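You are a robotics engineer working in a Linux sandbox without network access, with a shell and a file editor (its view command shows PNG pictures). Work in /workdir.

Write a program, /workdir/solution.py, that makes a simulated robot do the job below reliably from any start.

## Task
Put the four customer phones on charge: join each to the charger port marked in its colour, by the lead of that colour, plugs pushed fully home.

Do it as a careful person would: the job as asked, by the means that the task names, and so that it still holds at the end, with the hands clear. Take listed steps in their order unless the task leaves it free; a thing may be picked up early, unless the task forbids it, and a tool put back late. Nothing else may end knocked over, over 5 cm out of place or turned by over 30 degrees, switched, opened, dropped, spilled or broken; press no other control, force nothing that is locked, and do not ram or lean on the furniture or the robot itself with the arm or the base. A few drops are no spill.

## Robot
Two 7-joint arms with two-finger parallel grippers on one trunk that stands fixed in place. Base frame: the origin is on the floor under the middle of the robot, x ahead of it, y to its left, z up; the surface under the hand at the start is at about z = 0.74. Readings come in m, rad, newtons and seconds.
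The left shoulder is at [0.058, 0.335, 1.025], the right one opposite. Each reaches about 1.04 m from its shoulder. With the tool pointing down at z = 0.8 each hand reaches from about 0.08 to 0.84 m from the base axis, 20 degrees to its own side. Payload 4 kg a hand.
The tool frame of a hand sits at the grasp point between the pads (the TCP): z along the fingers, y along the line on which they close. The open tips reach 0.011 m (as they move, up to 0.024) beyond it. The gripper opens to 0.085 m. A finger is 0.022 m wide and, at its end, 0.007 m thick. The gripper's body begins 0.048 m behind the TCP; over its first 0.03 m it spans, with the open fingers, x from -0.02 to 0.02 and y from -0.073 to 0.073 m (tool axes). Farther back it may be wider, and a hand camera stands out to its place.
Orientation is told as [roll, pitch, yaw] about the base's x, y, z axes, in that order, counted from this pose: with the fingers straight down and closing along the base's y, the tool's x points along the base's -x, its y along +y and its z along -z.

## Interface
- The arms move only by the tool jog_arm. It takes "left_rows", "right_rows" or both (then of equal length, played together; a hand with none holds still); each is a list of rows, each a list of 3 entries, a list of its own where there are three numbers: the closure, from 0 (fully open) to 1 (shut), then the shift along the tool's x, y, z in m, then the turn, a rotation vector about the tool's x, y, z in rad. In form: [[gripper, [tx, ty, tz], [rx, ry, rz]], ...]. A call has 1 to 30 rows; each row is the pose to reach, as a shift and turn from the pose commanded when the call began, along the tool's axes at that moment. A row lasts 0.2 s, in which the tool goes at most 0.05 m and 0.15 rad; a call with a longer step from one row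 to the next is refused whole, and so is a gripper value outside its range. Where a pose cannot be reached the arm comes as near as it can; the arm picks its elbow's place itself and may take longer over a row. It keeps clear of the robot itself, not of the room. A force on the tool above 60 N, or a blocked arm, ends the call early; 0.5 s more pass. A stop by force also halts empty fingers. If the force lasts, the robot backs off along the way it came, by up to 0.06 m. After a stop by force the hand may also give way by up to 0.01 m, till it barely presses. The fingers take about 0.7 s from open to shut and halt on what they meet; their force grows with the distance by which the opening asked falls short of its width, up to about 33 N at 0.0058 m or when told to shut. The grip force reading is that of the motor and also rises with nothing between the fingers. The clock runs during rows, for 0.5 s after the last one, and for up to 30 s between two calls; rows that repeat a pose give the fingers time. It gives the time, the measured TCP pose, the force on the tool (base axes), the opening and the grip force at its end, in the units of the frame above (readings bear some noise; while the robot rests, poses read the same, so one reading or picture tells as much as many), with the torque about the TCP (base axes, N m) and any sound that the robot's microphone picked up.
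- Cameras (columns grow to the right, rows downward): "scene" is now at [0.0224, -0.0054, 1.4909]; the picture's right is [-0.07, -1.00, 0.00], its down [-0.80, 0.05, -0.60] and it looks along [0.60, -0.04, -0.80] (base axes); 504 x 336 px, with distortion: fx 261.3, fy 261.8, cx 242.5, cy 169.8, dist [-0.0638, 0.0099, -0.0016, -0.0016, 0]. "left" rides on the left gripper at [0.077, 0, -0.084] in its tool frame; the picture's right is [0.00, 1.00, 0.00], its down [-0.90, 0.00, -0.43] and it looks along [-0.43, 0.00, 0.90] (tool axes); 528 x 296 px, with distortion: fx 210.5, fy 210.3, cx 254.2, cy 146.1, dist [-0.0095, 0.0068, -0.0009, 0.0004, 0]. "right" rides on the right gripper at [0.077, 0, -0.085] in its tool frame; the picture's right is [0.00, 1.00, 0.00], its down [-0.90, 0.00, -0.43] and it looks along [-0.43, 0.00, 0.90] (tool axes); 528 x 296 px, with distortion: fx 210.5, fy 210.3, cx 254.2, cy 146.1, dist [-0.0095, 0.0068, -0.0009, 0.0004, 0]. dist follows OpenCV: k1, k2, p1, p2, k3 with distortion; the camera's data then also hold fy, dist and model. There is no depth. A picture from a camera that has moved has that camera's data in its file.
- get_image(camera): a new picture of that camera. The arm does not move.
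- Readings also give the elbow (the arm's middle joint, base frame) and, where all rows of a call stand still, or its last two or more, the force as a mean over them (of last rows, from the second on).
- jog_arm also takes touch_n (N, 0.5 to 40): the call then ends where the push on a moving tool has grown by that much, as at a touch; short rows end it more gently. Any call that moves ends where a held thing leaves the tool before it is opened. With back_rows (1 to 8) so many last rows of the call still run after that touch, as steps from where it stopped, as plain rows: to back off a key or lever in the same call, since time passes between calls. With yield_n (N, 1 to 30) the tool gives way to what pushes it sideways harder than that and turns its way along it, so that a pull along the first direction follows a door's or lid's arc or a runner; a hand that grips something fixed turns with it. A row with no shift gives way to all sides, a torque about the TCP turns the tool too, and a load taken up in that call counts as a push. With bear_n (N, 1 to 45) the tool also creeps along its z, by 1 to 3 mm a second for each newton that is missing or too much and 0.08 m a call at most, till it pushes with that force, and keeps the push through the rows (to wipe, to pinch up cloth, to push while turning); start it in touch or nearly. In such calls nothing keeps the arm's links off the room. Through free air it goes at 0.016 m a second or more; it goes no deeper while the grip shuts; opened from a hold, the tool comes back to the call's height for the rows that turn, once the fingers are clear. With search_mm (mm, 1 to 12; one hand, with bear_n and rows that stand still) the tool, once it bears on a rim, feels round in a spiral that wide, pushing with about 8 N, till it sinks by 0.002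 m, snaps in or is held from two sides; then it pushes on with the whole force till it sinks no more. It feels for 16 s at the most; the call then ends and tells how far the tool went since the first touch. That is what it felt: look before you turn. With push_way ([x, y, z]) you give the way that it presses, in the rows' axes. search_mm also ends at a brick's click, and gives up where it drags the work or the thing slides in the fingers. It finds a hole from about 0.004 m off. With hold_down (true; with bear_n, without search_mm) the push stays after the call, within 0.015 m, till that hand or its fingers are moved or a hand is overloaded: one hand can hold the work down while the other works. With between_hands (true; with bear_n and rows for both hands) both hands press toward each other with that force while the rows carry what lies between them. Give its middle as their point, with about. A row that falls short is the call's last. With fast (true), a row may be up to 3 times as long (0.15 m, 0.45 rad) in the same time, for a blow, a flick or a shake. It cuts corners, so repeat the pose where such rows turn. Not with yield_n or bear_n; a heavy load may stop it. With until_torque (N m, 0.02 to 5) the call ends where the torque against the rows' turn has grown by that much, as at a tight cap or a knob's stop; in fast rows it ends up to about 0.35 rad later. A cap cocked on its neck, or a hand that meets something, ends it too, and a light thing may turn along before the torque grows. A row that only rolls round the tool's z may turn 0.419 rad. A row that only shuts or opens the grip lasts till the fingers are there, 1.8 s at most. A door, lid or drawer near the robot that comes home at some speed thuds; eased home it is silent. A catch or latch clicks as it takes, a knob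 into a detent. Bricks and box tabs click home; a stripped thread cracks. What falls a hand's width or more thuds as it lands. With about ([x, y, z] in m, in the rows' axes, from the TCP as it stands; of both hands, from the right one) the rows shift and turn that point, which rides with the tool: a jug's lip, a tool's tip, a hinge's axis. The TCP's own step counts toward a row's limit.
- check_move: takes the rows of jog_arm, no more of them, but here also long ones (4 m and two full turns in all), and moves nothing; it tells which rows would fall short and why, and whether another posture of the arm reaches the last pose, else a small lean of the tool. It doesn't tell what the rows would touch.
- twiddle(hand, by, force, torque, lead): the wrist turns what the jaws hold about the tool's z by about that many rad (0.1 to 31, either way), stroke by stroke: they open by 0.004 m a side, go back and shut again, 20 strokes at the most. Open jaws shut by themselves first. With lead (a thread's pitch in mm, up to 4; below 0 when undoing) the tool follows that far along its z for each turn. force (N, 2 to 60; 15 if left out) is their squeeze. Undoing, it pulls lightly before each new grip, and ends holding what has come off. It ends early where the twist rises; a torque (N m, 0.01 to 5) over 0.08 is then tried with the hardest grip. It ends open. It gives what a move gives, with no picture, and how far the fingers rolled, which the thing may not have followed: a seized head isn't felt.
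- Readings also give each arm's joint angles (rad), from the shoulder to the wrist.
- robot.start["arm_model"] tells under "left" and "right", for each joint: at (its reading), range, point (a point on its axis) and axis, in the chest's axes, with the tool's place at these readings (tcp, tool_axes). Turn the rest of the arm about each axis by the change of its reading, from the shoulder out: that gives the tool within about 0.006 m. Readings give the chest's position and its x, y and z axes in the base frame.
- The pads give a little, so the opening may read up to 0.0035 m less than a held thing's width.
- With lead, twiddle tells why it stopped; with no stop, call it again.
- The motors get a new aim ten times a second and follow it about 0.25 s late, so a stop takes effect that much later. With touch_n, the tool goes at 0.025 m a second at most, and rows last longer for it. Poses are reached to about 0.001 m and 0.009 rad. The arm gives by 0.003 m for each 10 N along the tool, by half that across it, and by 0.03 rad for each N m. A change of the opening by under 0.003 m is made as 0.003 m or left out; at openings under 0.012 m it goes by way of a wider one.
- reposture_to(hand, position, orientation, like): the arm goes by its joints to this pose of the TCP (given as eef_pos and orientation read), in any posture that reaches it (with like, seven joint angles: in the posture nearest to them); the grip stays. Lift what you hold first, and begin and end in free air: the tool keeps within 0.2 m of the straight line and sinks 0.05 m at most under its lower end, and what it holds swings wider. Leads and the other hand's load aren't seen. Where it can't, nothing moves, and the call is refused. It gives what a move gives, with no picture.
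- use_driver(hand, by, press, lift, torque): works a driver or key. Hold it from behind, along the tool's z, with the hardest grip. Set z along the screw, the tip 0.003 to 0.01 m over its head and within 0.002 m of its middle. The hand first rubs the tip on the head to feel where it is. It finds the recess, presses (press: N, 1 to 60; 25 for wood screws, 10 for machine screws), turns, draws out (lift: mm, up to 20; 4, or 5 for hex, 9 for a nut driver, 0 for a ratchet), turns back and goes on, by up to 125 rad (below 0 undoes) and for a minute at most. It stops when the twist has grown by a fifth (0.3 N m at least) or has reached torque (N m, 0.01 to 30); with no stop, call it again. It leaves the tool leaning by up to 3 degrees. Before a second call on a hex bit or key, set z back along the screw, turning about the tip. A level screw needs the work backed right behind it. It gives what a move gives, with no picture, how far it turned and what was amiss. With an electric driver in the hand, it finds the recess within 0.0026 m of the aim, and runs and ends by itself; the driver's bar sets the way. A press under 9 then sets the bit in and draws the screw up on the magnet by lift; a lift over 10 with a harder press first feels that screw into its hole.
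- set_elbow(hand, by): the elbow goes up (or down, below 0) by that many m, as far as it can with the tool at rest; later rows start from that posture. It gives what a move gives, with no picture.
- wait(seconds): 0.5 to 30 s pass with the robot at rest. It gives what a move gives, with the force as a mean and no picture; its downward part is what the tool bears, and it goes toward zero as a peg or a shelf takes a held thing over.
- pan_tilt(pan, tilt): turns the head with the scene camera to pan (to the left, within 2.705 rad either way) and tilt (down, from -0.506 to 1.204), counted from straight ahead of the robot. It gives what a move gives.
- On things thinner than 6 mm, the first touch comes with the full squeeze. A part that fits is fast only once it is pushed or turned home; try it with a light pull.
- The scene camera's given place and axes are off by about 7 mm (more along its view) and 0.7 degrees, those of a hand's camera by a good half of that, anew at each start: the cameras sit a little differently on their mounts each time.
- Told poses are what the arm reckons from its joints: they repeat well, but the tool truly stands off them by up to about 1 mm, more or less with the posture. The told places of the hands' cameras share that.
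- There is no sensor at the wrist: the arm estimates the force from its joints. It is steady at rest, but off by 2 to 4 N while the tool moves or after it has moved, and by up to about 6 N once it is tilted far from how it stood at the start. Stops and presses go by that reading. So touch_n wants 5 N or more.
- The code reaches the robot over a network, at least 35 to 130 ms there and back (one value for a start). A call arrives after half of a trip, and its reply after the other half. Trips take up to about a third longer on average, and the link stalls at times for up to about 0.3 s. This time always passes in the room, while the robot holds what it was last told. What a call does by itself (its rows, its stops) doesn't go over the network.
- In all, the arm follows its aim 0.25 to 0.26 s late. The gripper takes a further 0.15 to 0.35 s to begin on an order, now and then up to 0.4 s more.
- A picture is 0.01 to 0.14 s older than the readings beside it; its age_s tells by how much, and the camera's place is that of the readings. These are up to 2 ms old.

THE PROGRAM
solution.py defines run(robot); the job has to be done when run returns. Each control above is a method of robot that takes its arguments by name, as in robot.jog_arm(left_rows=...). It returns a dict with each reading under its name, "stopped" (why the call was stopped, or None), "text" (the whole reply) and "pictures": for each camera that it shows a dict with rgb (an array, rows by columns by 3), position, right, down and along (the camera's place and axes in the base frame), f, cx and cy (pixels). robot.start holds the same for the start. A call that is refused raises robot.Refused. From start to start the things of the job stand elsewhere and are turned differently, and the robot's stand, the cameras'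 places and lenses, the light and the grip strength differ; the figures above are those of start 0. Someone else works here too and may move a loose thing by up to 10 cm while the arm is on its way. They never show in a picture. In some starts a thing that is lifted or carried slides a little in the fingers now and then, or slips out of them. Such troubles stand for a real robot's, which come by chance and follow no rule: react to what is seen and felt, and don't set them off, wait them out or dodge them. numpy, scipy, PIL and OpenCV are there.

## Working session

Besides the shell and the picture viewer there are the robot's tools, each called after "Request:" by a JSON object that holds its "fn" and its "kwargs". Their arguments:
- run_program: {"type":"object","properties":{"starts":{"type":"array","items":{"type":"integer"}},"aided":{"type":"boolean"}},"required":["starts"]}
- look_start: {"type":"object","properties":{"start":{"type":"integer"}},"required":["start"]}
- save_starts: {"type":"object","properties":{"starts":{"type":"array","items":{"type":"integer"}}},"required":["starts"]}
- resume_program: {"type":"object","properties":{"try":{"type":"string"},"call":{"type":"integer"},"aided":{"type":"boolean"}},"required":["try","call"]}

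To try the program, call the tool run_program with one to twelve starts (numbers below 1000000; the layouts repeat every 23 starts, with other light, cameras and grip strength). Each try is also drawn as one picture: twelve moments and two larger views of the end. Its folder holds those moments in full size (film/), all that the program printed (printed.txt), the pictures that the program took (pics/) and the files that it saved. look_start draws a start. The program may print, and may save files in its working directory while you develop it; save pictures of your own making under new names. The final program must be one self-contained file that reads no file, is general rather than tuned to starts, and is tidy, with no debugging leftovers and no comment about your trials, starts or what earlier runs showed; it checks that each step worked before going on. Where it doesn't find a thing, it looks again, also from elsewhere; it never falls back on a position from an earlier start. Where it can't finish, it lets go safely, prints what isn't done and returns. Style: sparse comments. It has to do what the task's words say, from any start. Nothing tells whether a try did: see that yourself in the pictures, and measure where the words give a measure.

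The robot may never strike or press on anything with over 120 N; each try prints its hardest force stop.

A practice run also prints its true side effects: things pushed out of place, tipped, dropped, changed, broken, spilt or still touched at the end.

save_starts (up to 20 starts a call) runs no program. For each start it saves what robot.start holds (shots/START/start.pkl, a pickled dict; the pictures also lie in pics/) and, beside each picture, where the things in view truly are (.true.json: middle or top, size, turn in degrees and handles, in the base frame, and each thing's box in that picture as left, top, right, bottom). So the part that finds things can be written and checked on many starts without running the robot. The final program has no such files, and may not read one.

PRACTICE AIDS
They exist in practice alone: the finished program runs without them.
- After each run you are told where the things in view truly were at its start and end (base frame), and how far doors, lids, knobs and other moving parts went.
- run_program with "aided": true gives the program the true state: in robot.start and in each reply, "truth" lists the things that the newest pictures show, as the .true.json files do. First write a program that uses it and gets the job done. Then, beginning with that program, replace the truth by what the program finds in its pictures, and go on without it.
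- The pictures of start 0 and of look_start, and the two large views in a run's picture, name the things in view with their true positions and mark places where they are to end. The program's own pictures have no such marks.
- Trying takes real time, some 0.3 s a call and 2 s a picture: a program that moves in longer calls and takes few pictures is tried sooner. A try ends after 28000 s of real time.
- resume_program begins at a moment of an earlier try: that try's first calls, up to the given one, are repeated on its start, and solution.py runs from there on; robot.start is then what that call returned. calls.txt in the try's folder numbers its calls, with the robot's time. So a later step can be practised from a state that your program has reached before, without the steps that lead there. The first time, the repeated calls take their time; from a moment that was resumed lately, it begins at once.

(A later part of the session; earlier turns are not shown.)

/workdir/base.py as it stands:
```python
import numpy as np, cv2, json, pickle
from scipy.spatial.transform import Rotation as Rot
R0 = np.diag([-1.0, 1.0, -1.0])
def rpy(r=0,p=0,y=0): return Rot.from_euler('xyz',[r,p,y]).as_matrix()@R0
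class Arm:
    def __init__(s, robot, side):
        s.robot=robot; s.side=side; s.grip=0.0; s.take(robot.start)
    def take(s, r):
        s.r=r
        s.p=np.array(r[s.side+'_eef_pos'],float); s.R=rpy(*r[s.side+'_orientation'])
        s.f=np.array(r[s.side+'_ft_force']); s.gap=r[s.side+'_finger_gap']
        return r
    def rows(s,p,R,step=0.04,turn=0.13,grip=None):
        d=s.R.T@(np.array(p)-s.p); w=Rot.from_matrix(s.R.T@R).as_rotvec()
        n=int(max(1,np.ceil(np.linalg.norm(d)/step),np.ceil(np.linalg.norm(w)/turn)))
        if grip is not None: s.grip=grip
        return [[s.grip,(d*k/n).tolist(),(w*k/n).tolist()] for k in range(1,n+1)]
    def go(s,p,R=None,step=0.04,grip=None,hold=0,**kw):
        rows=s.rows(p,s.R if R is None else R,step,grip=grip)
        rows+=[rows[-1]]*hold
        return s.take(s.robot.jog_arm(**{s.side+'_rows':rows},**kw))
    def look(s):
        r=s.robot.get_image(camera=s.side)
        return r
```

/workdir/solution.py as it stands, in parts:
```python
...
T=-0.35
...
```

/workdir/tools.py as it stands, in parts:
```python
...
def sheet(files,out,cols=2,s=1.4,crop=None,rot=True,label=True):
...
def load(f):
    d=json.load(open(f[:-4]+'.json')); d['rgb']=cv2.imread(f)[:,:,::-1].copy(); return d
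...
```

```bash
cd /workdir; for i in 3 4 5 6 7 8 9; do echo "=== e$i"; cat e$i.py; done
```

```text
=== e3
np.set_printoptions(precision=4,suppress=True)
def run(robot):
    a=Arm(robot,'right'); b=Arm(robot,'left'); a.grip=1.0
    def rep(tag,r):
        extra=[l for l in r['text'].split('\n') if not l.startswith(('left_','right_','right j','left j','chest','head p','time'))]
        print(tag,a.p,np.array(r['right_orientation']),'F',a.f,r['right_ft_torque'],extra)
    def tr(names):
        r=a.look()
        for t in r['truth']:
            if any(n in t['name'] for n in names): print('   ',t['name'],t['centre'],t.get('yaw'),t.get('tilt'),t.get('foot_top_z'))
    def step(d): return a.take(robot.jog_arm(right_rows=[[1.0,(a.R.T@np.array(d)).tolist(),[0,0,0]]]*3))
    for k in range(16):
        rep('in%d'%k,step([0.003,0,0]))
        if k%3==2: tr(['red wide'])
        if abs(a.f[0])>48: break
    tr(['red wide'])
    for k in range(30):
        rep('out%d'%k,step([-0.003 if a.f[0]>-8 else -0.008,0,0]))
        if a.f[0]>-3 and k%2: tr(['red wide'])
        if a.p[0]<0.622: break
=== e4
np.set_printoptions(precision=4,suppress=True)
T=-0.35
def run(robot):
    A={s:Arm(robot,s) for s in ('left','right')}
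    seen={}
    def note(r):
        for t in r['truth']: seen[t['name']]=t
    def show(c):
        for n,t in seen.items():
            if n.startswith(c) and 'plug' in n: print('   ',n,t['centre'],t['yaw']+90,t['tilt'],t['foot_top_z'])
    def heard(r): return ' '.join(l for l in r['text'].split('\n') if l.startswith('heard'))
    def park(a):
        a.go([a.p[0]-0.03,a.p[1],max(a.p[2]+0.05,0.9)]); a.go([0.45,0.36 if a.side=='left' else -0.36,0.97],rpy(0,T,0))
    for a in A.values(): park(a)
    robot.pan_tilt(pan=0,tilt=0.92)
    note(robot.get_image(camera='scene'))
    sh=0.0
    PORT=dict(blue=.094,red=.0313,yellow=-.0313,green=-.094)
    PH=dict(red=(.141,.795),blue=(.047,.7975),green=(-.047,.795),yellow=(-.141,.798))
    def do(c,kind,port,lift):
        t=seen[f'{c} {kind} plug']
        a=A['left' if t['centre'][1]+port[1]>0 else 'right']
        yaw=np.radians(t['yaw']+90); ex=np.array([np.cos(yaw),np.sin(yaw),0]); R=rpy(0,T,yaw)
        cen=np.array(t['centre'])
        p=cen-ex*(0.024*np.sin(-T))+ex*dict(wide=0,small=-.001,pin=-.002)[kind]; p[2]=0.7668+0.001
        a.go(p+[0,0,0.08],R,grip=1-(t['size'][0]+.013)/.085); note(a.look())
        a.go(p+[0,0,0.01],R); a.go(p,R,hold=1)
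        a.take(robot.jog_arm(**{a.side+'_rows':[[1.0,[0,0,0],[0,0,0]]]})); a.grip=1.0
        print(c,kind,a.side,'gap',a.gap,'err',a.p-p)
        note(a.look()); show(c)
        off=a.R.T@(cen-a.p); off[1]=0
        a.go(a.p+[-0.02,0,lift],step=0.02); note(robot.get_image(camera='scene')); note(a.look()); show(c)
        R=rpy(0,T,0); q=np.array(port)-R@off
        a.go([q[0]-0.07,q[1],a.p[2]],R,step=0.02); note(robot.get_image(camera='scene')); note(a.look()); show(c)
        a.go(q+[-0.06,0,0.01],R,step=0.02)
        a.go(q+[-0.03,0,0],R,step=0.02,hold=1);a.go(q+[-0.03,0,0],R,step=0.02,hold=1); note(a.look()); show(c)
        def step(d): return a.take(robot.jog_arm(**{a.side+'_rows':[[1.0,(a.R.T@np.array(d)).tolist(),[0,0,0]]]*2}))
        for k in range(30):
            r=step([0.003,0,0]); print('  in',(a.p-q)*1000,a.f,heard(r))
            if 'snap' in heard(r) or a.f[0]<-40: break
        step([a.f[0]*0.0002,0,0])
        a.grip=1-(t['size'][0]+.013)/.085
        a.take(robot.jog_arm(**{a.side+'_rows':[[a.grip,[0,0,0],[0,0,0]]]}))
        a.go(a.p+[-0.01,0,0.05]); note(a.look()); park(a)
        note(robot.get_image(camera='scene')); show(c)
    for c,k,lift in (('red','small',0.05),('yellow','pin',0.05),('green','small',0.15),('blue','pin',0.25)):
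        do(c,'wide',[0.658,PORT[c]+sh,0.759],lift)
        do(c,k,[0.723,PH[c][0]+sh,PH[c][1]],0.07)
=== e5
np.set_printoptions(precision=1,suppress=True)
T=-0.35
def run(robot):
    A={s:Arm(robot,s) for s in ('left','right')}
    seen={}
    def note(r):
        for t in r['truth']: seen[t['name']]=t
    def show(n):
        t=seen[n]; print('   ',n,t['centre'],t['yaw']+90,t['tilt'],t['foot_top_z'])
    def heard(r): return ' '.join(l for l in r['text'].split('\n') if l.startswith('heard'))
    a=A['left']; N='green small plug'
    cen=np.array([0.599, 0.066, 0.745]); yaw=np.radians(51); ex=np.array([np.cos(yaw),np.sin(yaw),0]); R=rpy(0,T,yaw)
    p=cen-ex*(0.024*np.sin(-T)+.001); p[2]=0.7668+0.001
    a.go(p+[0,0,0.08],R,grip=1-(0.012+.013)/.085); note(a.look()); show(N)
    a.go(p+[0,0,0.01],R); a.go(p,R,hold=1)
    a.take(robot.jog_arm(**{a.side+'_rows':[[1.0,[0,0,0],[0,0,0]]]})); a.grip=1.0
    note(a.look()); show(N); print(a.gap)
    off=a.R.T@(np.array(seen[N]['centre'])-a.p); off[1]=0
    a.go(a.p+[0,0,0.07],step=0.02)
    R=rpy(0,T,0); q=np.array([.723,-.047,.795])-R@off
    a.go(q+[-.06,0,.01],R,step=0.02); a.go(q+[-.03,0,0],R,hold=1); note(a.look()); show(N)
    def step(d): return a.take(robot.jog_arm(**{a.side+'_rows':[[1.0,(a.R.T@np.array(d)).tolist(),[0,0,0]]]*2}))
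    for dy,dz in [(0,0),(1,0),(2,0),(3,0),(-2,0),(-3,0),(0,1),(0,-1),(0,2),(0,-2),(0,3),(0,-3),(0,0)]:
        o=np.array([-.024,dy*.001,dz*.001])
        a.go(q+o,R,hold=1);a.go(q+o,R,hold=1); f0=a.f.copy()
        print('off',dy,dz,(a.p-q)*1000,f0)
        for k in range(30):
            r=step([0.003,0,0])
            if 'snap' in heard(r) or a.f[0]-f0[0]<-6: break
        print('  in',(a.p-q)*1000,a.f-f0,heard(r)); note(a.look()); show(N)
        for k in range(30):
            r=step([-0.004,0,0])
            if heard(r): print(heard(r),a.f)
            if (a.p-q)[0]<-.022: break
    for k in range(30):
        r=step([0.003,0,0]); print('  in',(a.p-q)*1000,a.f-f0,heard(r))
        if 'snap' in heard(r) or a.f[0]-f0[0]<-35: break
    note(a.look()); show(N); show('green customer phone')
=== e6
np.set_printoptions(precision=1,suppress=True)
T=-0.35
def run(robot):
    A={s:Arm(robot,s) for s in ('left','right')}
    seen={}
    def note(r):
        for t in r['truth']: seen[t['name']]=t
    note(robot.start)
    def show(n):
        t=seen[n]; return str((t['centre'],t['yaw']+90,t['tilt']))
    def heard(r): return ' '.join(l for l in r['text'].split('\n') if l.startswith('heard'))
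    def park(a):
        a.go([a.p[0]-0.03,a.p[1],max(a.p[2]+0.05,0.9)]); a.go([0.45,0.36 if a.side=='left' else -0.36,0.97],rpy(0,T,0))
    for a in A.values(): park(a)
    for side,N,port,back,ent in (('left','red small plug',[.723,.141,.795],-.021,-.0140),('right','yellow pin plug',[.723,-.141,.798],-.027,-.019)):
        a=A[side]; t=seen[N]
        cen=np.array(t['centre']); yaw=np.radians(t['yaw']+90); ex=np.array([np.cos(yaw),np.sin(yaw),0]); R=rpy(0,T,yaw)
        p=cen-ex*(0.024*np.sin(-T)+.001); p[2]=0.7668+0.001
        a.go(p+[0,0,0.08],R,grip=1-(0.012+.013)/.085); note(a.look())
        a.go(p+[0,0,0.01],R); a.go(p,R,hold=1)
        a.take(robot.jog_arm(**{a.side+'_rows':[[1.0,[0,0,0],[0,0,0]]]})); a.grip=1.0
        note(a.look())
        off=a.R.T@(np.array(seen[N]['centre'])-a.p); off[1]=0
        a.go(a.p+[0,0,0.07],step=0.02)
        R=rpy(0,T,0); q=np.array(port)-R@off
        a.go(q+[-.06,0,.01],R,step=0.02); a.go(q+[-.03,0,0],R,hold=1); note(a.look()); print(N,show(N))
        def step(d,n=2): return a.take(robot.jog_arm(**{a.side+'_rows':[[1.0,(a.R.T@np.array(d)).tolist(),[0,0,0]]]*n}))
        for dy,dz in [(0,0),(1,0),(2,0),(3,0),(-2,0),(-3,0),(0,1),(0,-1),(0,2),(0,-2),(0,3),(0,-3),(0,0)]:
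            o=np.array([back,dy*.001,dz*.001])
            a.go(q+o,R,hold=1);a.go(q+o,R,hold=1); f0=a.f.copy(); s='off %d %d %s'%(dy,dz,(a.p-q)*1000)
            for k in range(30):
                r=step([0.002,0,0])
                if 'snap' in heard(r) or a.f[0]-f0[0]<-6: break
            note(a.look()); print(s,' in',(a.p-q)*1000,a.f-f0,heard(r),show(N))
            for k in range(30):
                r=step([-0.004,0,0])
                if heard(r): print(heard(r),a.f)
                if (a.p-q)[0]<back+.002: break
        for k in range(30):
            r=step([0.002,0,0]); print('  in',(a.p-q)*1000,a.f-f0,heard(r))
            if 'snap' in heard(r) or a.f[0]-f0[0]<-35: break
        note(a.look()); print(show(N))
        step([-0.003,0,0]); a.grip=0.7; a.go(a.p); a.go(a.p+[-.01,0,.05]); note(a.look()); park(a)
    robot.get_image(camera='scene')
=== e7
np.set_printoptions(precision=1,suppress=True)
T=-0.35
def run(robot):
    A={s:Arm(robot,s) for s in ('left','right')}
    seen={}
    def note(r):
        for t in r['truth']: seen[t['name']]=t
    def show(n):
        t=seen[n]; return str((t['centre'],t['yaw']+90,t['tilt']))
    def heard(r): return ' '.join(l for l in r['text'].split('\n') if not l.startswith(('left_','right_','right j','left j','chest','head p','time')))
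    a=A['left']; a.grip=1.0; note(a.look())
    N='red small plug' if a.p[1]>0 else 'green small plug'; port=np.array([.723,.141 if a.p[1]>0 else -.047,.795])
    R=rpy(0,T,0)
    def step(d,n=2): return a.take(robot.jog_arm(**{a.side+'_rows':[[1.0,(a.R.T@np.array(d)).tolist(),[0,0,0]]]*n}))
    for mode in ('search','search','search'):
        note(a.look()); q=a.p+port-np.array(seen[N]['centre']); print(mode,show(N))
        o=np.array([-.021,0,0]); a.go(q+o,R,hold=1);a.go(q+o,R,hold=1); f0=a.f.copy(); note(a.look()); print(show(N))
        if mode=='step':
            for k in range(30):
                r=step([0.002,0,0]); print('  in',(a.p-q)*1000,a.f-f0,heard(r))
                if 'snap' in heard(r) or a.f[0]-f0[0]<-28: break
        else:
            kw=dict(search_mm=3) if mode=='search' else {}
            t0=a.r['time_s']
            r=a.take(robot.jog_arm(left_rows=[[1.0,[0,0,0],[0,0,0]]]*10,bear_n=30,push_way=(a.R.T@[1,0,0]).tolist(),**kw)); print('  in',(a.p-q)*1000,a.f-f0,heard(r),r['time_s']-t0)
        note(a.look()); print(show(N))
        for k in range(30):
            r=step([-0.004,0,0]); heard(r) and print('  out',(a.p-q)*1000,a.f-f0,heard(r))
            if (a.p-q)[0]<-.022: break
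=== e8
np.set_printoptions(precision=3,suppress=True)
T=-0.35
def run(robot):
    A={s:Arm(robot,s) for s in ('left','right')}
    seen={}
    def note(r):
        for t in r['truth']: seen[t['name']]=t
    note(robot.start)
    def show(n):
        t=seen.pop(n,None); return str((t['centre'],t['yaw']+90,t['tilt'],t['foot_top_z'])) if t else '-'
    def heard(r): return ' '.join(l for l in r['text'].split('\n') if not l.startswith(('left_','right_','right j','left j','chest','head p','time')))
    a=A['right']; b=A['left']
    b.go([0.42,0.1,0.97],rpy(0,-0.2,-0.9))
    for p,R in (([.6,-.1,.8],rpy(0,T,0)),([.6,-.1,.8],rpy(0,T,1.5)),([.8,.2,.8],rpy(0,T,0)),([.6,-.1,.8],rpy(0,T,-2.5))):
        r=robot.check_move(right_rows=a.rows(p,R,step=9,turn=9)); print(r.keys(),r['text'])
    for c,k in (('blue','pin'),):
        N=c+' wide plug'; M=f'{c} {k} plug'; t=seen[N]
        cen=np.array(t['centre']); yaw=np.radians(t['yaw']+90); ex=np.array([np.cos(yaw),np.sin(yaw),0]); R=rpy(0,T,yaw)
        p=cen-ex*(0.024*np.sin(-T)); p[2]=0.7668+0.0005
        a.go(p+[0,0,0.08],R,grip=0.66)
        a.go(p+[0,0,0.01],R); a.go(p,R,hold=1)
        a.take(robot.jog_arm(**{a.side+'_rows':[[1.0,[0,0,0],[0,0,0]]]})); a.grip=1.0
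        R=rpy(0,T,0); port=np.array([.62,-.2,.78])
        def look(tag):
            seen.clear(); note(robot.get_image(camera='scene')); note(b.look()); print(tag,a.p,show(M),show(N))
        for pitch in (0,-0.7):
          for dx,dy in ((0,0),(-.06,0),(-.12,0),(-.06,-.06),(-.06,.06),(-.03,.12),(-.1,.14)):
            print('pitch',pitch,'d',dx,dy)
            a.go([a.p[0]-.03,a.p[1],1.10],rpy(0,T+pitch,0),step=0.025)
            a.go([port[0]+dx,port[1]+dy,1.10],step=0.02,hold=3)
            if dx==0: look(' hang')
            a.go([port[0]+dx,port[1]+dy,0.93],step=0.015)
            if dx==0: look(' half')
            a.go(port+[0,0,.04],R,step=0.015); a.go(port+[.015,0,0],R,step=0.015); look(' end')
=== e9
np.set_printoptions(precision=4,suppress=True)
T=-0.35
def run(robot):
    A={s:Arm(robot,s) for s in ('left','right')}
    seen={}
    def note(r):
        for t in r['truth']: seen[t['name']]=t
    note(robot.start)
    def show(n):
        t=seen.get(n,None); return str((t['centre'],t['yaw']+90,t['tilt'],t['foot_top_z'])) if t else '-'
    def heard(r): return ' '.join(l for l in r['text'].split('\n') if not l.startswith(('left_','right_','right j','left j','chest','head p','time')))
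    a=A['right']; b=A['left']
    b.go([0.42,0.38,0.97],rpy(0,-0.2,0))
    def grip(g): a.grip=g; return a.take(robot.jog_arm(right_rows=[[g,[0,0,0],[0,0,0]]]))
    def pick(N,flip=0):
        t=seen[N]
        cen=np.array(t['centre']); yaw=np.radians(t['yaw']+90+flip); ex=np.array([np.cos(yaw),np.sin(yaw),0]); R=rpy(0,T,yaw)
        p=cen-ex*(0.024*np.sin(-T)); p[2]=0.7668+0.0005
        a.go(p+[0,0,0.08],R,grip=0.66); note(a.look())
        a.go(p+[0,0,0.01],R); a.go(p,R,hold=1); grip(1.0); note(a.look()); print('picked',show(N),a.gap)
        off=a.R.T@(np.array(seen[N]['centre'])-a.p); off[1]=0
        return off
    N='blue wide plug'
    pick('blue pin plug'); R=rpy(0,T,0)
    a.go(a.p+[-.02,0,.15],R,step=0.025)
    a.go([.56,.1,a.p[2]],step=0.02); a.go([.56,.1,.775],step=.015); grip(.66)
    a.go([.56,.1,.9]); a.go([.62,-.1,.9]); note(a.look()); print(show(N))
    y=(seen[N]['yaw']+90+180)%360-180
    print('flipped',y>0)
    off=pick(N,180 if y>0 else 0)
    a.go(a.p+[0,0,.08]); q=np.array([.658,-.094,.759])-R@off
    a.go(q+[-.06,0,.08],R,step=.02); a.go(q+[-.03,0,0],R,hold=1); a.go(q+[-.026,0,0],R,hold=1); note(a.look()); print(show(N))
    r=a.take(robot.jog_arm(right_rows=[[1.0,[0,0,0],[0,0,0]]]*2,bear_n=10,push_way=(a.R.T@[1,0,0]).tolist(),search_mm=3)); print('in',(a.p-q)*1000,a.f,heard(r))
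    note(a.look()); print(show(N))
    grip(0.7); note(a.look()); print('released',show(N))
    a.go(a.p+[-0.026,0,0.0],step=.01); a.go(a.p+[0.0,0,-0.010],rpy(0,-.1,0),step=.01,hold=1); grip(1-.0075/.085); print(a.gap); note(a.look()); print(show(N))
    r=a.take(robot.jog_arm(right_rows=[[a.grip,[0,0,0],[0,0,0]]]*15,bear_n=35,push_way=(a.R.T@[1,0,0]).tolist())); print('in',(a.p-q)*1000,a.f,heard(r))
    note(a.look()); print(show(N))
    a.go(a.p+[-0.005,0,0]); grip(.7); a.go(a.p+[0,0,0.03]); note(a.look()); print(show(N))
```

```bash
cd /workdir; cat e1.py; python -c "
from tools import *
fs=sorted(glob.glob('runs/004_start0/pics/0*_right.png'))[1:]
sheet(fs[:9],'v/a.png',cols=3,s=1.0)
sheet(fs[9:],'v/b.png',cols=3,s=1.0)
"
```

```text
def run(robot):
    a=Arm(robot,'right'); b=Arm(robot,'left')
    seen={}
    def look(a):
        r=a.look()
        for t in r.get('truth',[]): seen[t['name']]=t
        print(a.p, r.keys() if not seen else '')
        return r
    r=a.go([0.62,-0.05,0.92],rpy()); print(r['text']); print(r.keys(), r['pictures'].keys())
    r=look(a); print(r['text']); print(r.keys())
    for y in (-0.10,0.0,0.08):
        a.go([0.655,y,0.83],rpy()); look(a)
    for y in (0.08,0.0,-0.1):
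        a.go([0.66,y,0.825],rpy(0,-0.6,0)); look(a)
    a.go([0.66,-0.1,0.86],rpy(0,-0.6,0))
    for y in (-0.14,-0.05,0.05,0.14):
        a.go([0.73,y,0.86],rpy(0,-0.6,0)); look(a)
    a.go([0.70,0.05,0.92],rpy(0,0,0))
    a.go([0.83,0.05,0.92],rpy(0,0,0));look(a)
    a.go([0.83,-0.08,0.92],rpy(0,0,0));look(a)
    a.go([0.6,-0.04,0.9],rpy(0,0,0))
    a.go([0.6,-0.04,0.79],rpy(0,0,0.5));look(a)
    a.go([0.6,0.055,0.79],rpy(0,0,-0.17));look(a)
    for t in seen.values(): print(t)
```

View /workdir/v/a.png

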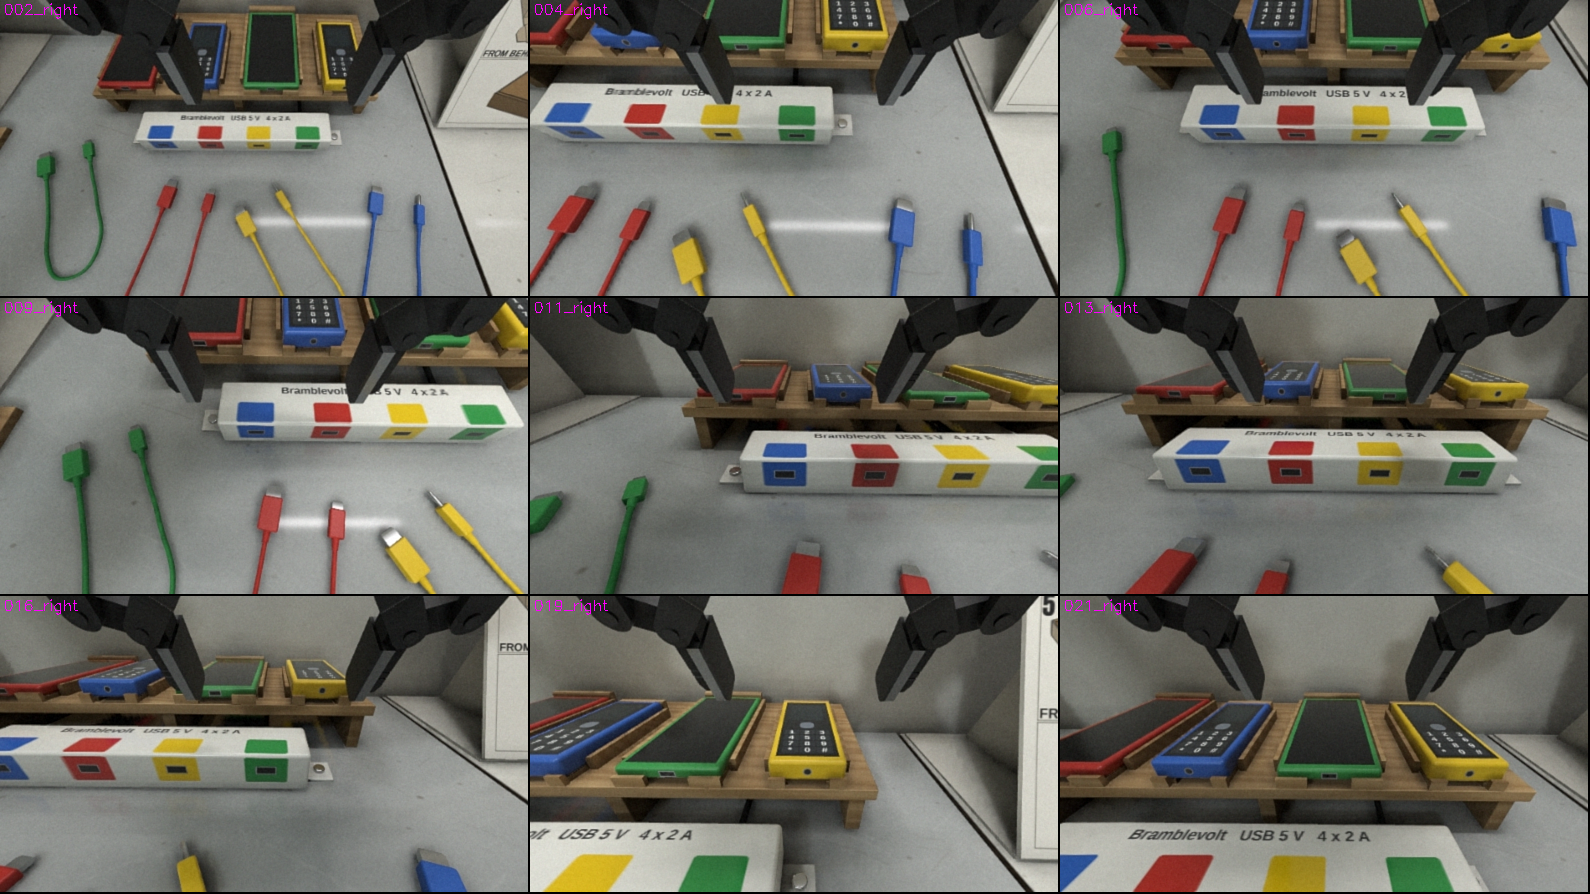

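View /workdir/v/b.png

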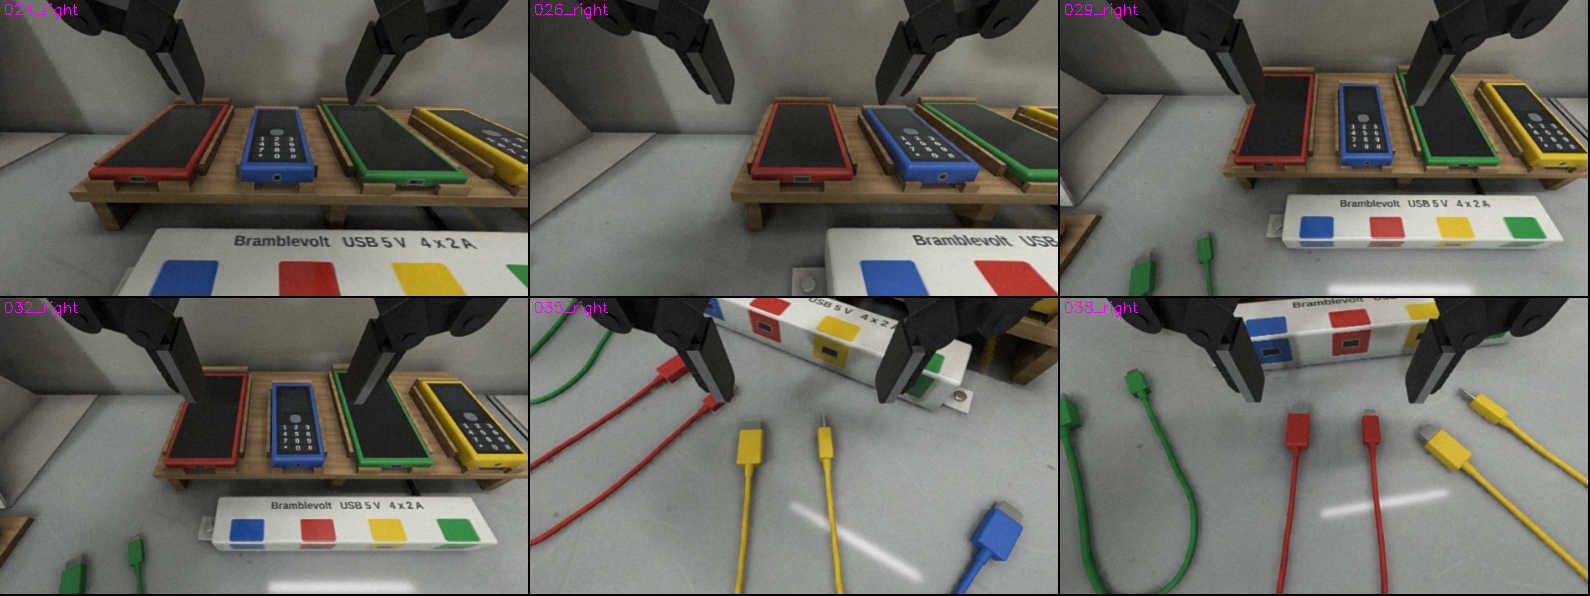

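```bash
cd /workdir; ls runs/007_start0/pics/*.png | wc -l; ls runs/007_start0/pics/*.png | sed 's/.*\///' | tr '\n' ' '; python -c "
from tools import *
fs=sorted(f for f in glob.glob('runs/007_start0/pics/*.png') if 'scene' not in f)[2:]
sheet(fs[:12],'v/a.png',cols=3,s=1.0)
sheet(fs[12:24],'v/b.png',cols=3,s=1.0)
"
```

```text
76
000_left.png 000_right.png 000_scene.png 007_scene.png 009_left.png 014_left.png 016_scene.png 017_left.png 019_scene.png 020_left.png 024_left.png 039_left.png 043_scene.png 045_left.png 050_left.png 052_scene.png 053_left.png 055_scene.png 056_left.png 060_left.png 100_left.png 104_scene.png 106_right.png 111_right.png 113_scene.png 114_right.png 116_scene.png 117_right.png 121_right.png 135_right.png 139_scene.png 141_right.png 146_right.png 148_scene.png 149_right.png 151_scene.png 152_right.png 156_right.png 171_right.png 174_scene.png 176_left.png 180_left.png 182_scene.png 183_left.png 185_scene.png 186_left.png 190_left.png 204_left.png 208_scene.png 210_left.png 214_left.png 216_scene.png 217_left.png 219_scene.png 220_left.png 224_left.png 261_left.png 264_scene.png 266_right.png 270_right.png 272_scene.png 273_right.png 275_scene.png 276_right.png 280_right.png 294_right.png 297_scene.png 299_right.png 303_right.png 305_scene.png 306_right.png 308_scene.png 309_right.png 313_right.png 336_right.png 339_scene.png 
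```

View /workdir/v/a.png

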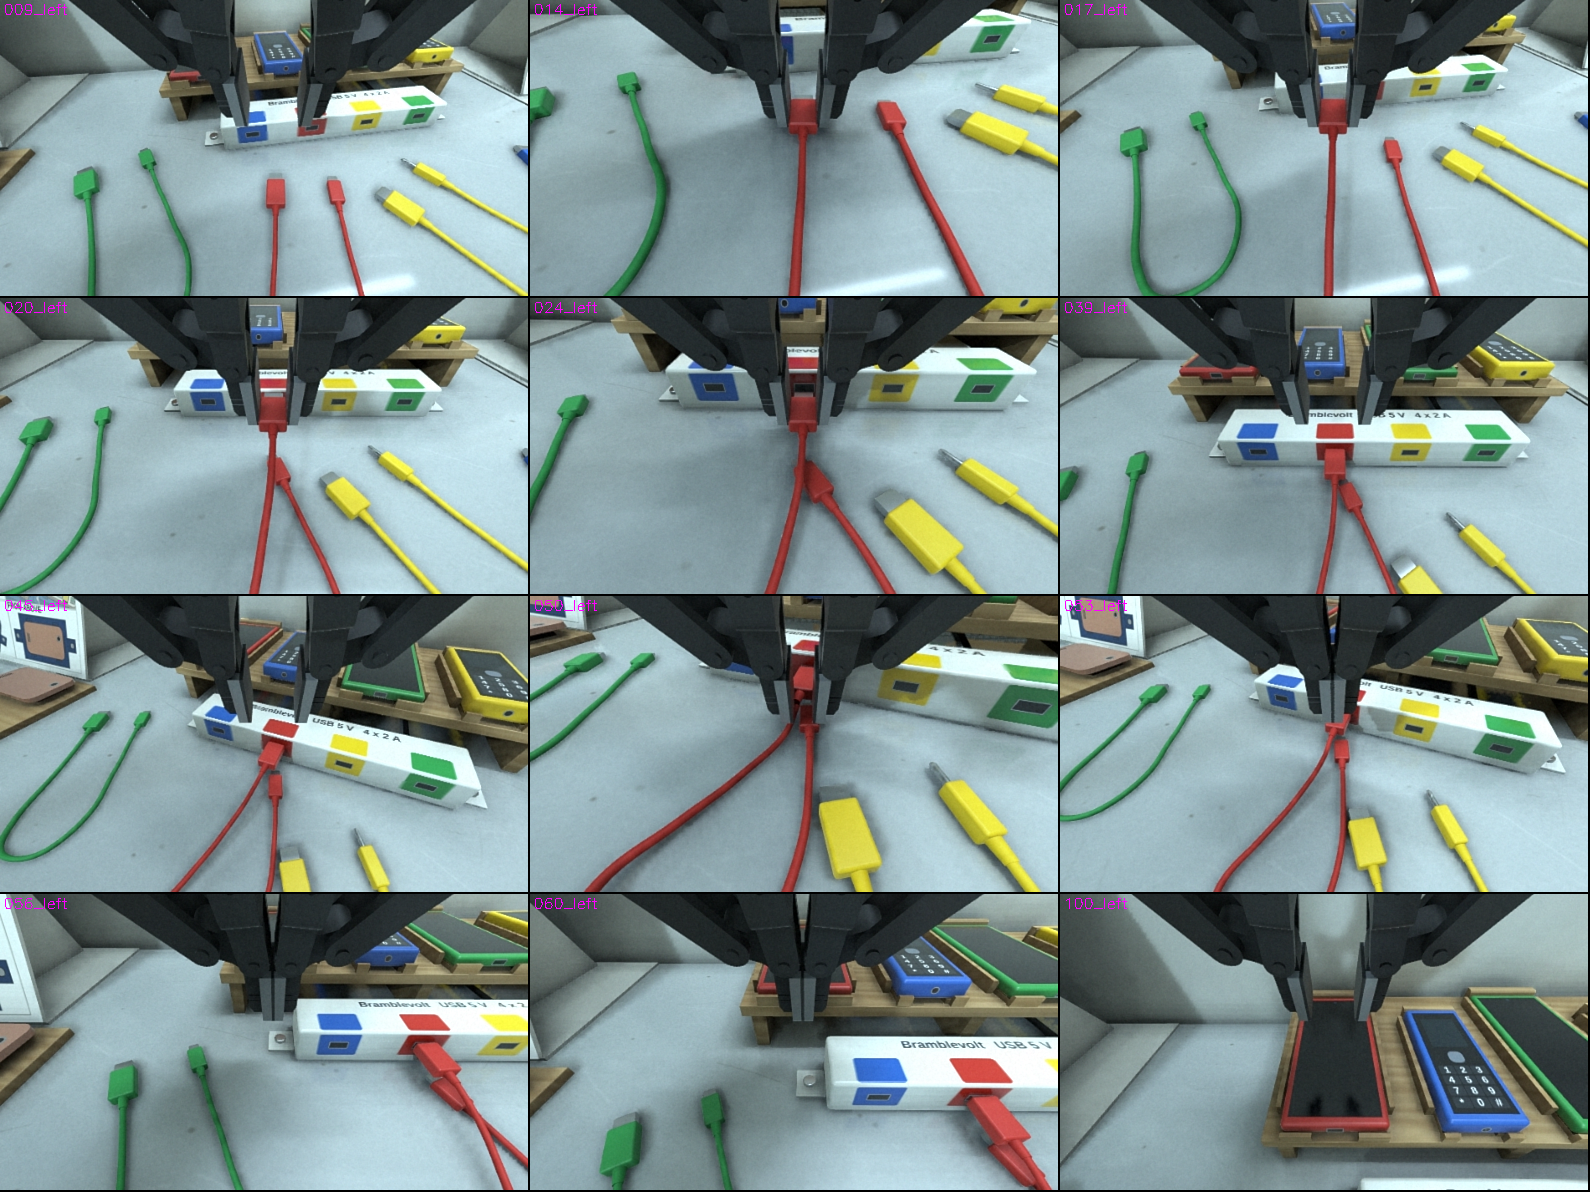

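View /workdir/v/b.png

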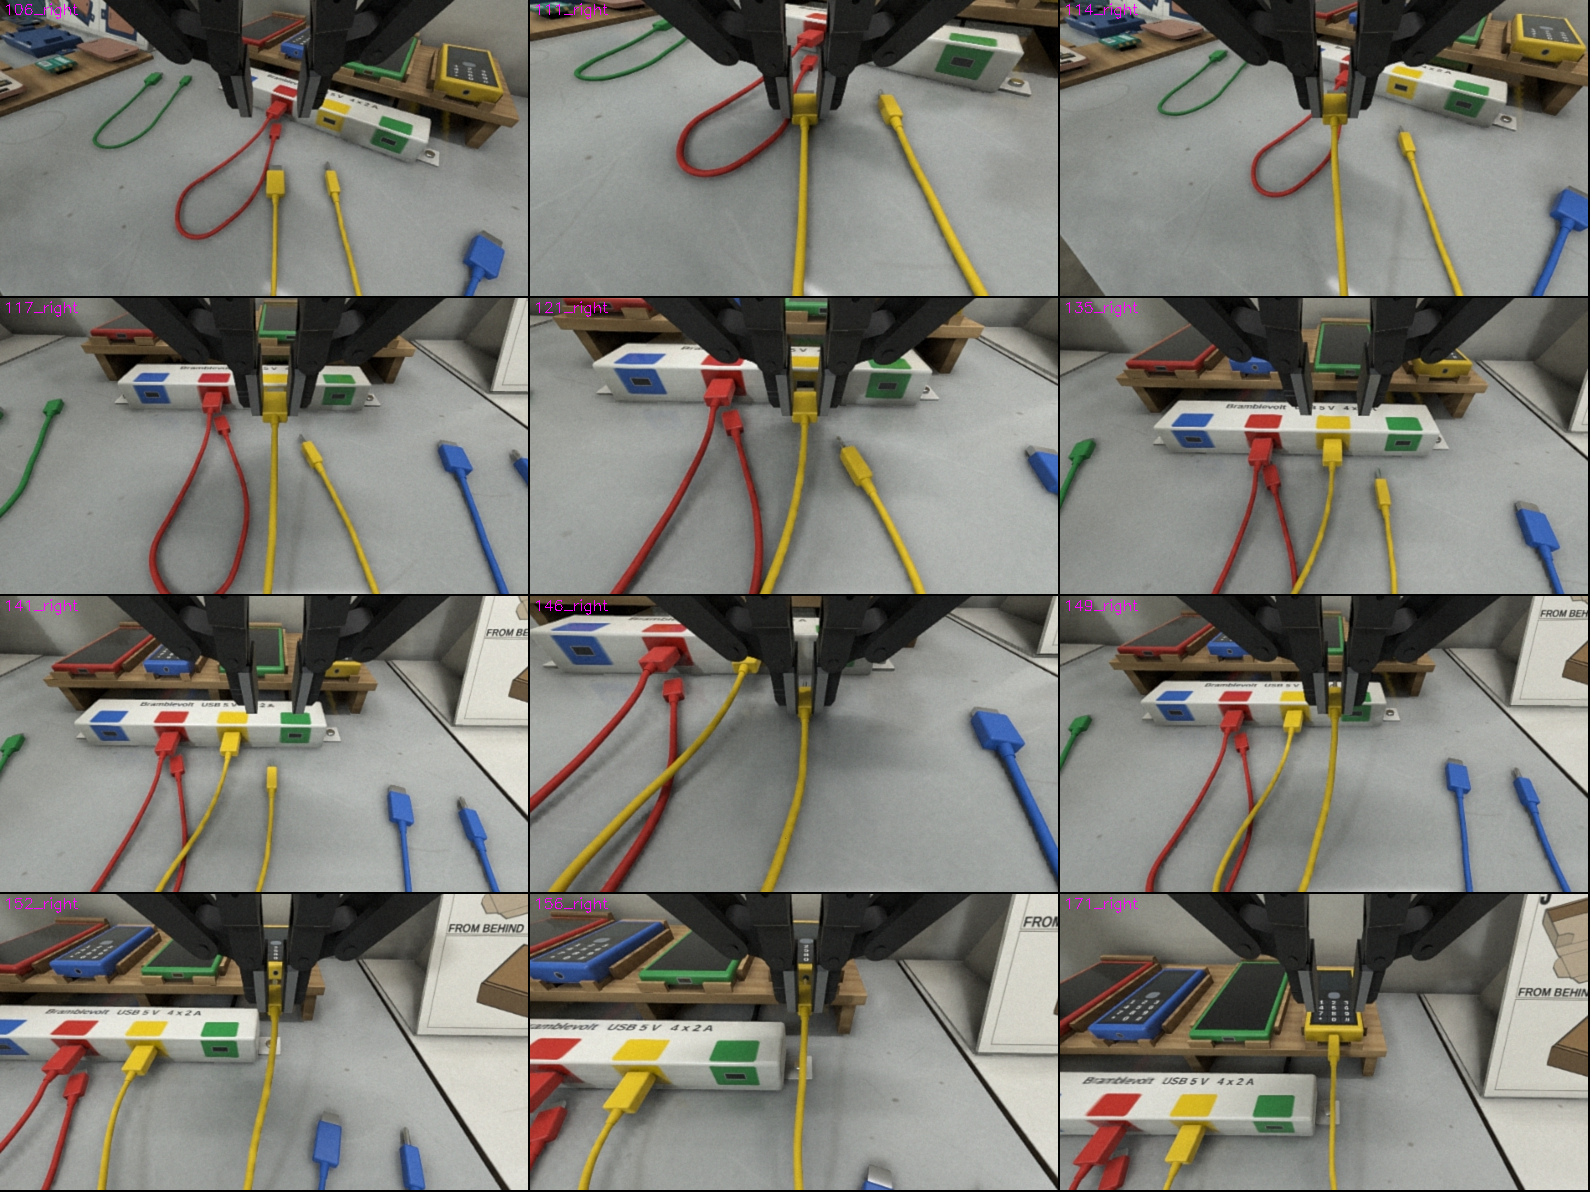

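```bash
cd /workdir; python -c "
import pickle,numpy as np
np.set_printoptions(precision=3,suppress=True,linewidth=200)
for s in range(23):
    d=pickle.load(open(f'shots/{s}/start.pkl','rb'))
    if s==0:
        print(d.keys()); print([ (j['range']) for j in (d['arm_model']['left']['joints'] if 'joints' in d['arm_model']['left'] else d['arm_model']['left'])] if 1 else '')
    print(s,np.array(d['left_eef_pos']),np.array(d['right_eef_pos']),np.array(d['left_joint angles']),np.array(d['right_joint angles']))
" 2>&1 | head -40
cat > e10.py <<'EOF'
def run(robot):
    A={s:Arm(robot,s) for s in ('left','right')}
    seen={}; log=[]
    def note(r):
        for t in r['truth']: seen[t['name']]=t
    def snap(a,tag):
        r=a.look(); note(r); log.append(dict(tag=tag,side=a.side,p=a.p,R=a.R,gap=a.gap,pic=r['pictures'][a.side],truth=r['truth']))
    def go(a,p,R,grip=None):
        d=np.linalg.norm(np.array(p)-a.p); w=Rot.from_matrix(a.R.T@R).magnitude()
        a.go(p,R,step=0.04,hold=2,grip=grip)
    def park(a): go(a,[0.45,0.36 if a.side=='left' else -0.36,0.97],rpy(0,-.35,0))
    for a,sg in zip(A.values(),(1,-1)): go(a,[0.58,0.2*sg,0.95],rpy(0,-.2,0))
    for a in A.values(): snap(a,'station')
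    y0=seen['blue customer phone']['centre'][1]-0.047
    park(A['right'])
    for a,sg in zip(A.values(),(1,-1)):
        def view(tag,cam,T,yaw,roll=0):
            R=rpy(roll,T,yaw); p=np.array(cam)-R@[0.077,0,-0.084]; go(a,p,R); snap(a,tag)
            if np.linalg.norm(a.p-p)>0.004: print('short',a.side,tag,np.round(a.p-p,3))
        X=0.658
        view('c0',[X-.11,y0+sg*.10,.87],-.6,0)
        view('c1',[X-.11,y0+sg*.0,.87],-.6,0)
        view('c2',[X-.11,y0-sg*.10,.87],-.6,0)
        view('c3',[X-.10,y0+sg*.10,.87],-.6,-sg*.55)
        view('c4',[X-.10,y0-sg*.04,.87],-.6,sg*.45)
        view('c5',[X-.13,y0+sg*.03,.85],-.9,0)
        view('c6',[X-.07,y0+sg*.04,.90],-.2,0)
        view('s0',[X-.17,y0+sg*.05,.98],0,0)
        view('s1',[X-.14,y0+sg*.20,.98],0,0)
        c=('green','red') if sg>0 else ('blue','yellow')
        for n in [n for n in seen if 'plug' in n and n.split()[0] in c]:
            t=seen[n]; yaw=np.radians(t['yaw']+90); ex=np.array([np.cos(yaw),np.sin(yaw),0]); R=rpy(0,-.35,yaw)
            if sg*(t['centre'][1])<-0.1: continue
            p=np.array(t['centre'])-ex*.008; p[2]=.7675
            go(a,p+[0,0,.06],R,grip=.66); snap(a,'h '+n)
        a.grip=0; go(a,a.p+[0,0,.08],a.R); park(a)
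    pickle.dump(dict(log=log,seen=seen,y0=y0),open('data.pkl','wb'))
EOF
cat base.py e10.py > solution.py
```

```text
Traceback (most recent call last):
  File "<string>", line 7, in <module>
    print(d.keys()); print([ (j['range']) for j in (d['arm_model']['left']['joints'] if 'joints' in d['arm_model']['left'] else d['arm_model']['left'])] if 1 else '')
                              ~^^^^^^^^^
TypeError: string indices must be integers, not 'str'
dict_keys(['stopped', 'text', 'time_s', 'left_eef_pos', 'left_orientation', 'left_ft_force', 'left_ft_torque', 'left_finger_gap', 'left_grasp_force', 'left_joint angles', 'left_elbow', 'right_eef_pos', 'right_orientation', 'right_ft_force', 'right_ft_torque', 'right_finger_gap', 'right_grasp_force', 'right_joint angles', 'right_elbow', 'chest position', 'chest axes', 'head pan, tilt', 'pictures', 'arm_model'])
```

Request:
{"fn": "run_program", "kwargs": {"starts": [1,4], "aided": true}}

```text
start 1: the program crashed; ended at 3 s after 4 calls; force stops 0; side effects: none; picture: runs/016_start1/film.png
truly, at the start (base frame, m): green charging lead middle [0.507, 0.147, 0.742]; green wide plug middle [0.57, 0.216, 0.744], turned -58.0 degrees; green small plug middle [0.598, 0.172, 0.743], turned -58.0 degrees; red charging lead middle [0.468, 0.066, 0.742]; red wide plug middle [0.557, 0.091, 0.744], turned -91.0 degrees; red small plug middle [0.558, 0.039, 0.743], turned -91.0 degrees; yellow charging lead middle [0.462, -0.022, 0.742]; yellow wide plug middle [0.555, -0.012, 0.744], turned -100.0 degrees; yellow pin plug middle [0.549, -0.064, 0.744], turned -100.0 degrees; blue charging lead middle [0.448, -0.157, 0.742]; blue wide plug middle [0.542, -0.157, 0.744], turned -106.0 degrees;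 blue pin plug middle [0.531, -0.208, 0.744], turned -106.0 degrees; inner frame middle [0.485, 0.392, 0.759], turned -90.0 degrees; teal battery middle [0.569, 0.392, 0.758], turned -90.0 degrees; frame rest middle [0.569, 0.392, 0.75], turned -90.0 degrees; red customer phone middle [0.796, 0.141, 0.795], turned -90.0 degrees
truly, at the end (base frame, m): green charging lead middle [0.507, 0.147, 0.742]; green wide plug middle [0.57, 0.216, 0.744], turned -58.0 degrees; green small plug middle [0.598, 0.172, 0.743], turned -58.0 degrees; red charging lead middle [0.468, 0.066, 0.742]; red wide plug middle [0.557, 0.091, 0.744], turned -91.0 degrees; red small plug middle [0.558, 0.039, 0.743], turned -91.0 degrees; yellow charging lead middle [0.462, -0.022, 0.742]; yellow wide plug middle [0.555, -0.012, 0.744], turned -100.0 degrees; yellow pin plug middle [0.549, -0.064, 0.744], turned -100.0 degrees; blue charging lead middle [0.448, -0.157, 0.742]; blue wide plug middle [0.542, -0.157, 0.744], turned -106.0 degrees; blue pin plug middle [0.531, -0.208, 0.744], turned -106.0 degrees; yellow customer phone middle [0.783, -0.141, 0.798], turned -90.0 degrees; teal battery middle [0.569, 0.392, 0.758], turned -90.0 degrees; red customer phone middle [0.796, 0.141, 0.795], turned -90.0 degrees; rose gold cover middle [0.651, 0.392, 0.759], turned -90.0 degrees
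Traceback (most recent call last):
  File "solution.py", line 38, in run
    y0=seen['blue customer phone']['centre'][1]-0.047
       ~~~~^^^^^^^^^^^^^^^^^^^^^^^
KeyError: 'blue customer phone'

start 4: the program crashed; ended at 4 s after 4 calls; force stops 0; side effects: none; picture: runs/016_start4/film.png
truly, at the start (base frame, m): green charging lead middle [0.596, 0.121, 0.742]; green wide plug middle [0.671, 0.178, 0.744], turned -69.0 degrees; green small plug middle [0.69, 0.129, 0.743], turned -69.0 degrees; red charging lead middle [0.539, -0.048, 0.742]; red wide plug middle [0.6, 0.022, 0.744], turned -57.0 degrees; red small plug middle [0.629, -0.021, 0.743], turned -57.0 degrees; yellow charging lead middle [0.498, -0.083, 0.743]; yellow wide plug middle [0.59, -0.068, 0.745], turned -98.0 degrees; yellow pin plug middle [0.587, -0.121, 0.744], turned -98.0 degrees; blue charging lead middle [0.531, -0.227, 0.742]; blue wide plug middle [0.625, -0.221, 0.744], turned -102.0 degrees; blue pin plug middle [0.617, -0.272, 0.744], turned -102.0 degrees; inner frame middle [0.485, 0.342, 0.759], turned -90.0 degrees; teal battery middle [0.569, 0.342, 0.758], turned -90.0 degrees; frame rest middle [0.569, 0.342, 0.75], turned -90.0 degrees; rose gold cover middle [0.651, 0.342, 0.759], turned -90.0 degrees
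truly, at the end (base frame, m): green charging lead middle [0.596, 0.121, 0.742]; green wide plug middle [0.671, 0.178, 0.744], turned -69.0 degrees; green small plug middle [0.69, 0.129, 0.743], turned -69.0 degrees; red charging lead middle [0.539, -0.048, 0.742]; red wide plug middle [0.6, 0.022, 0.744], turned -57.0 degrees; red small plug middle [0.629, -0.021, 0.743], turned -57.0 degrees; yellow charging lead middle [0.498, -0.083, 0.743]; yellow wide plug middle [0.59, -0.068, 0.745], turned -98.0 degrees; yellow pin plug middle [0.587, -0.121, 0.744], turned -98.0 degrees; blue charging lead middle [0.531, -0.227, 0.742]; blue wide plug middle [0.625, -0.221, 0.744], turned -102.0 degrees; blue pin plug middle [0.617, -0.272, 0.744], turned -102.0 degrees; teal battery middle [0.569, 0.342, 0.758], turned -90.0 degrees; rose gold cover middle [0.651, 0.342, 0.759], turned -90.0 degrees; frame rest middle [0.569, 0.342, 0.75], turned -90.0 degrees; yellow customer phone middle [0.783, -0.191, 0.798], turned -90.0 degrees
Traceback (most recent call last):
  File "solution.py", line 38, in run
    y0=seen['blue customer phone']['centre'][1]-0.047
       ~~~~^^^^^^^^^^^^^^^^^^^^^^^
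KeyError: 'blue customer phone'
```

```bash
cd /workdir; python - <<'EOF'
s=open('e10.py').read()
s=s.replace("y0=seen['blue customer phone']['centre'][1]-0.047","y0=[seen[c+' customer phone']['centre'][1]-v for c,v in dict(red=.141,yellow=-.141,blue=.047,green=-.047).items() if c+' customer phone' in seen][0]")
open('e10.py','w').write(s)
EOF
cat base.py e10.py > solution.py
python -c "
import pickle,numpy as np
np.set_printoptions(precision=2,suppress=True,linewidth=200)
for s in range(0,23,3):
    d=pickle.load(open(f'shots/{s}/start.pkl','rb'))
    if s==0:
        m=d['arm_model']['left']; print(m.keys(), m.get('range'))
    print(s,np.array(d['left_eef_pos']),np.array(d['right_eef_pos']),np.array(d['left_joint angles']),np.array(d['right_joint angles']))
"
```

```text
dict_keys(['at', 'range', 'point', 'axis', 'slides', 'tcp', 'tool_axes']) [[-3.05433, 3.05433], [-2.19911, 2.19911], [-3.05433, 3.05433], [0.03491, 2.53073], [-3.05433, 3.05433], [-2.04204, 2.04204], [-3.05433, 3.05433]]
0 [0.48 0.26 1.01] [ 0.5  -0.21  1.04] [-0.42  0.45 -0.88  1.57  0.35  1.29  2.63] [-0.36  0.56 -1.06  1.42  0.49  1.44  2.45]
3 [0.52 0.17 1.03] [ 0.49 -0.24  1.07] [-0.14  0.55 -0.81  1.33  0.39  1.42  2.49] [-0.46  0.52 -1.12  1.4   0.47  1.51  2.51]
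6 [0.47 0.27 1.09] [ 0.43 -0.16  1.09] [-0.52  0.4  -1.    1.42  0.34  1.5   2.68] [-0.15  0.31 -0.79  1.43  0.22  1.49  2.5 ]
9 [0.49 0.24 1.03] [ 0.51 -0.18  1.03] [-0.53  0.59 -1.22  1.51  0.56  1.43  2.42] [-0.2   0.55 -0.87  1.37  0.42  1.41  2.48]
12 [0.45 0.09 1.06] [ 0.41 -0.21  1.08] [ 0.28  0.39 -0.4   1.36  0.15  1.42  2.46] [-0.61  0.36 -1.28  1.57  0.35  1.47  2.45]
15 [0.5  0.22 1.06] [ 0.5  -0.22  1.05] [-0.27  0.45 -0.81  1.39  0.32  1.44  2.61] [-0.37  0.53 -1.03  1.38  0.45  1.48  2.5 ]
18 [0.51 0.19 1.05] [ 0.43 -0.16  1.08] [-0.23  0.56 -0.95  1.32  0.45  1.48  2.45] [-0.08  0.3  -0.7   1.46  0.19  1.46  2.52]
21 [0.42 0.18 1.09] [ 0.42 -0.18  1.07] [ 0.04  0.23 -0.46  1.49  0.1   1.44  2.63] [-0.33  0.33 -0.97  1.54  0.27  1.42  2.48]
```

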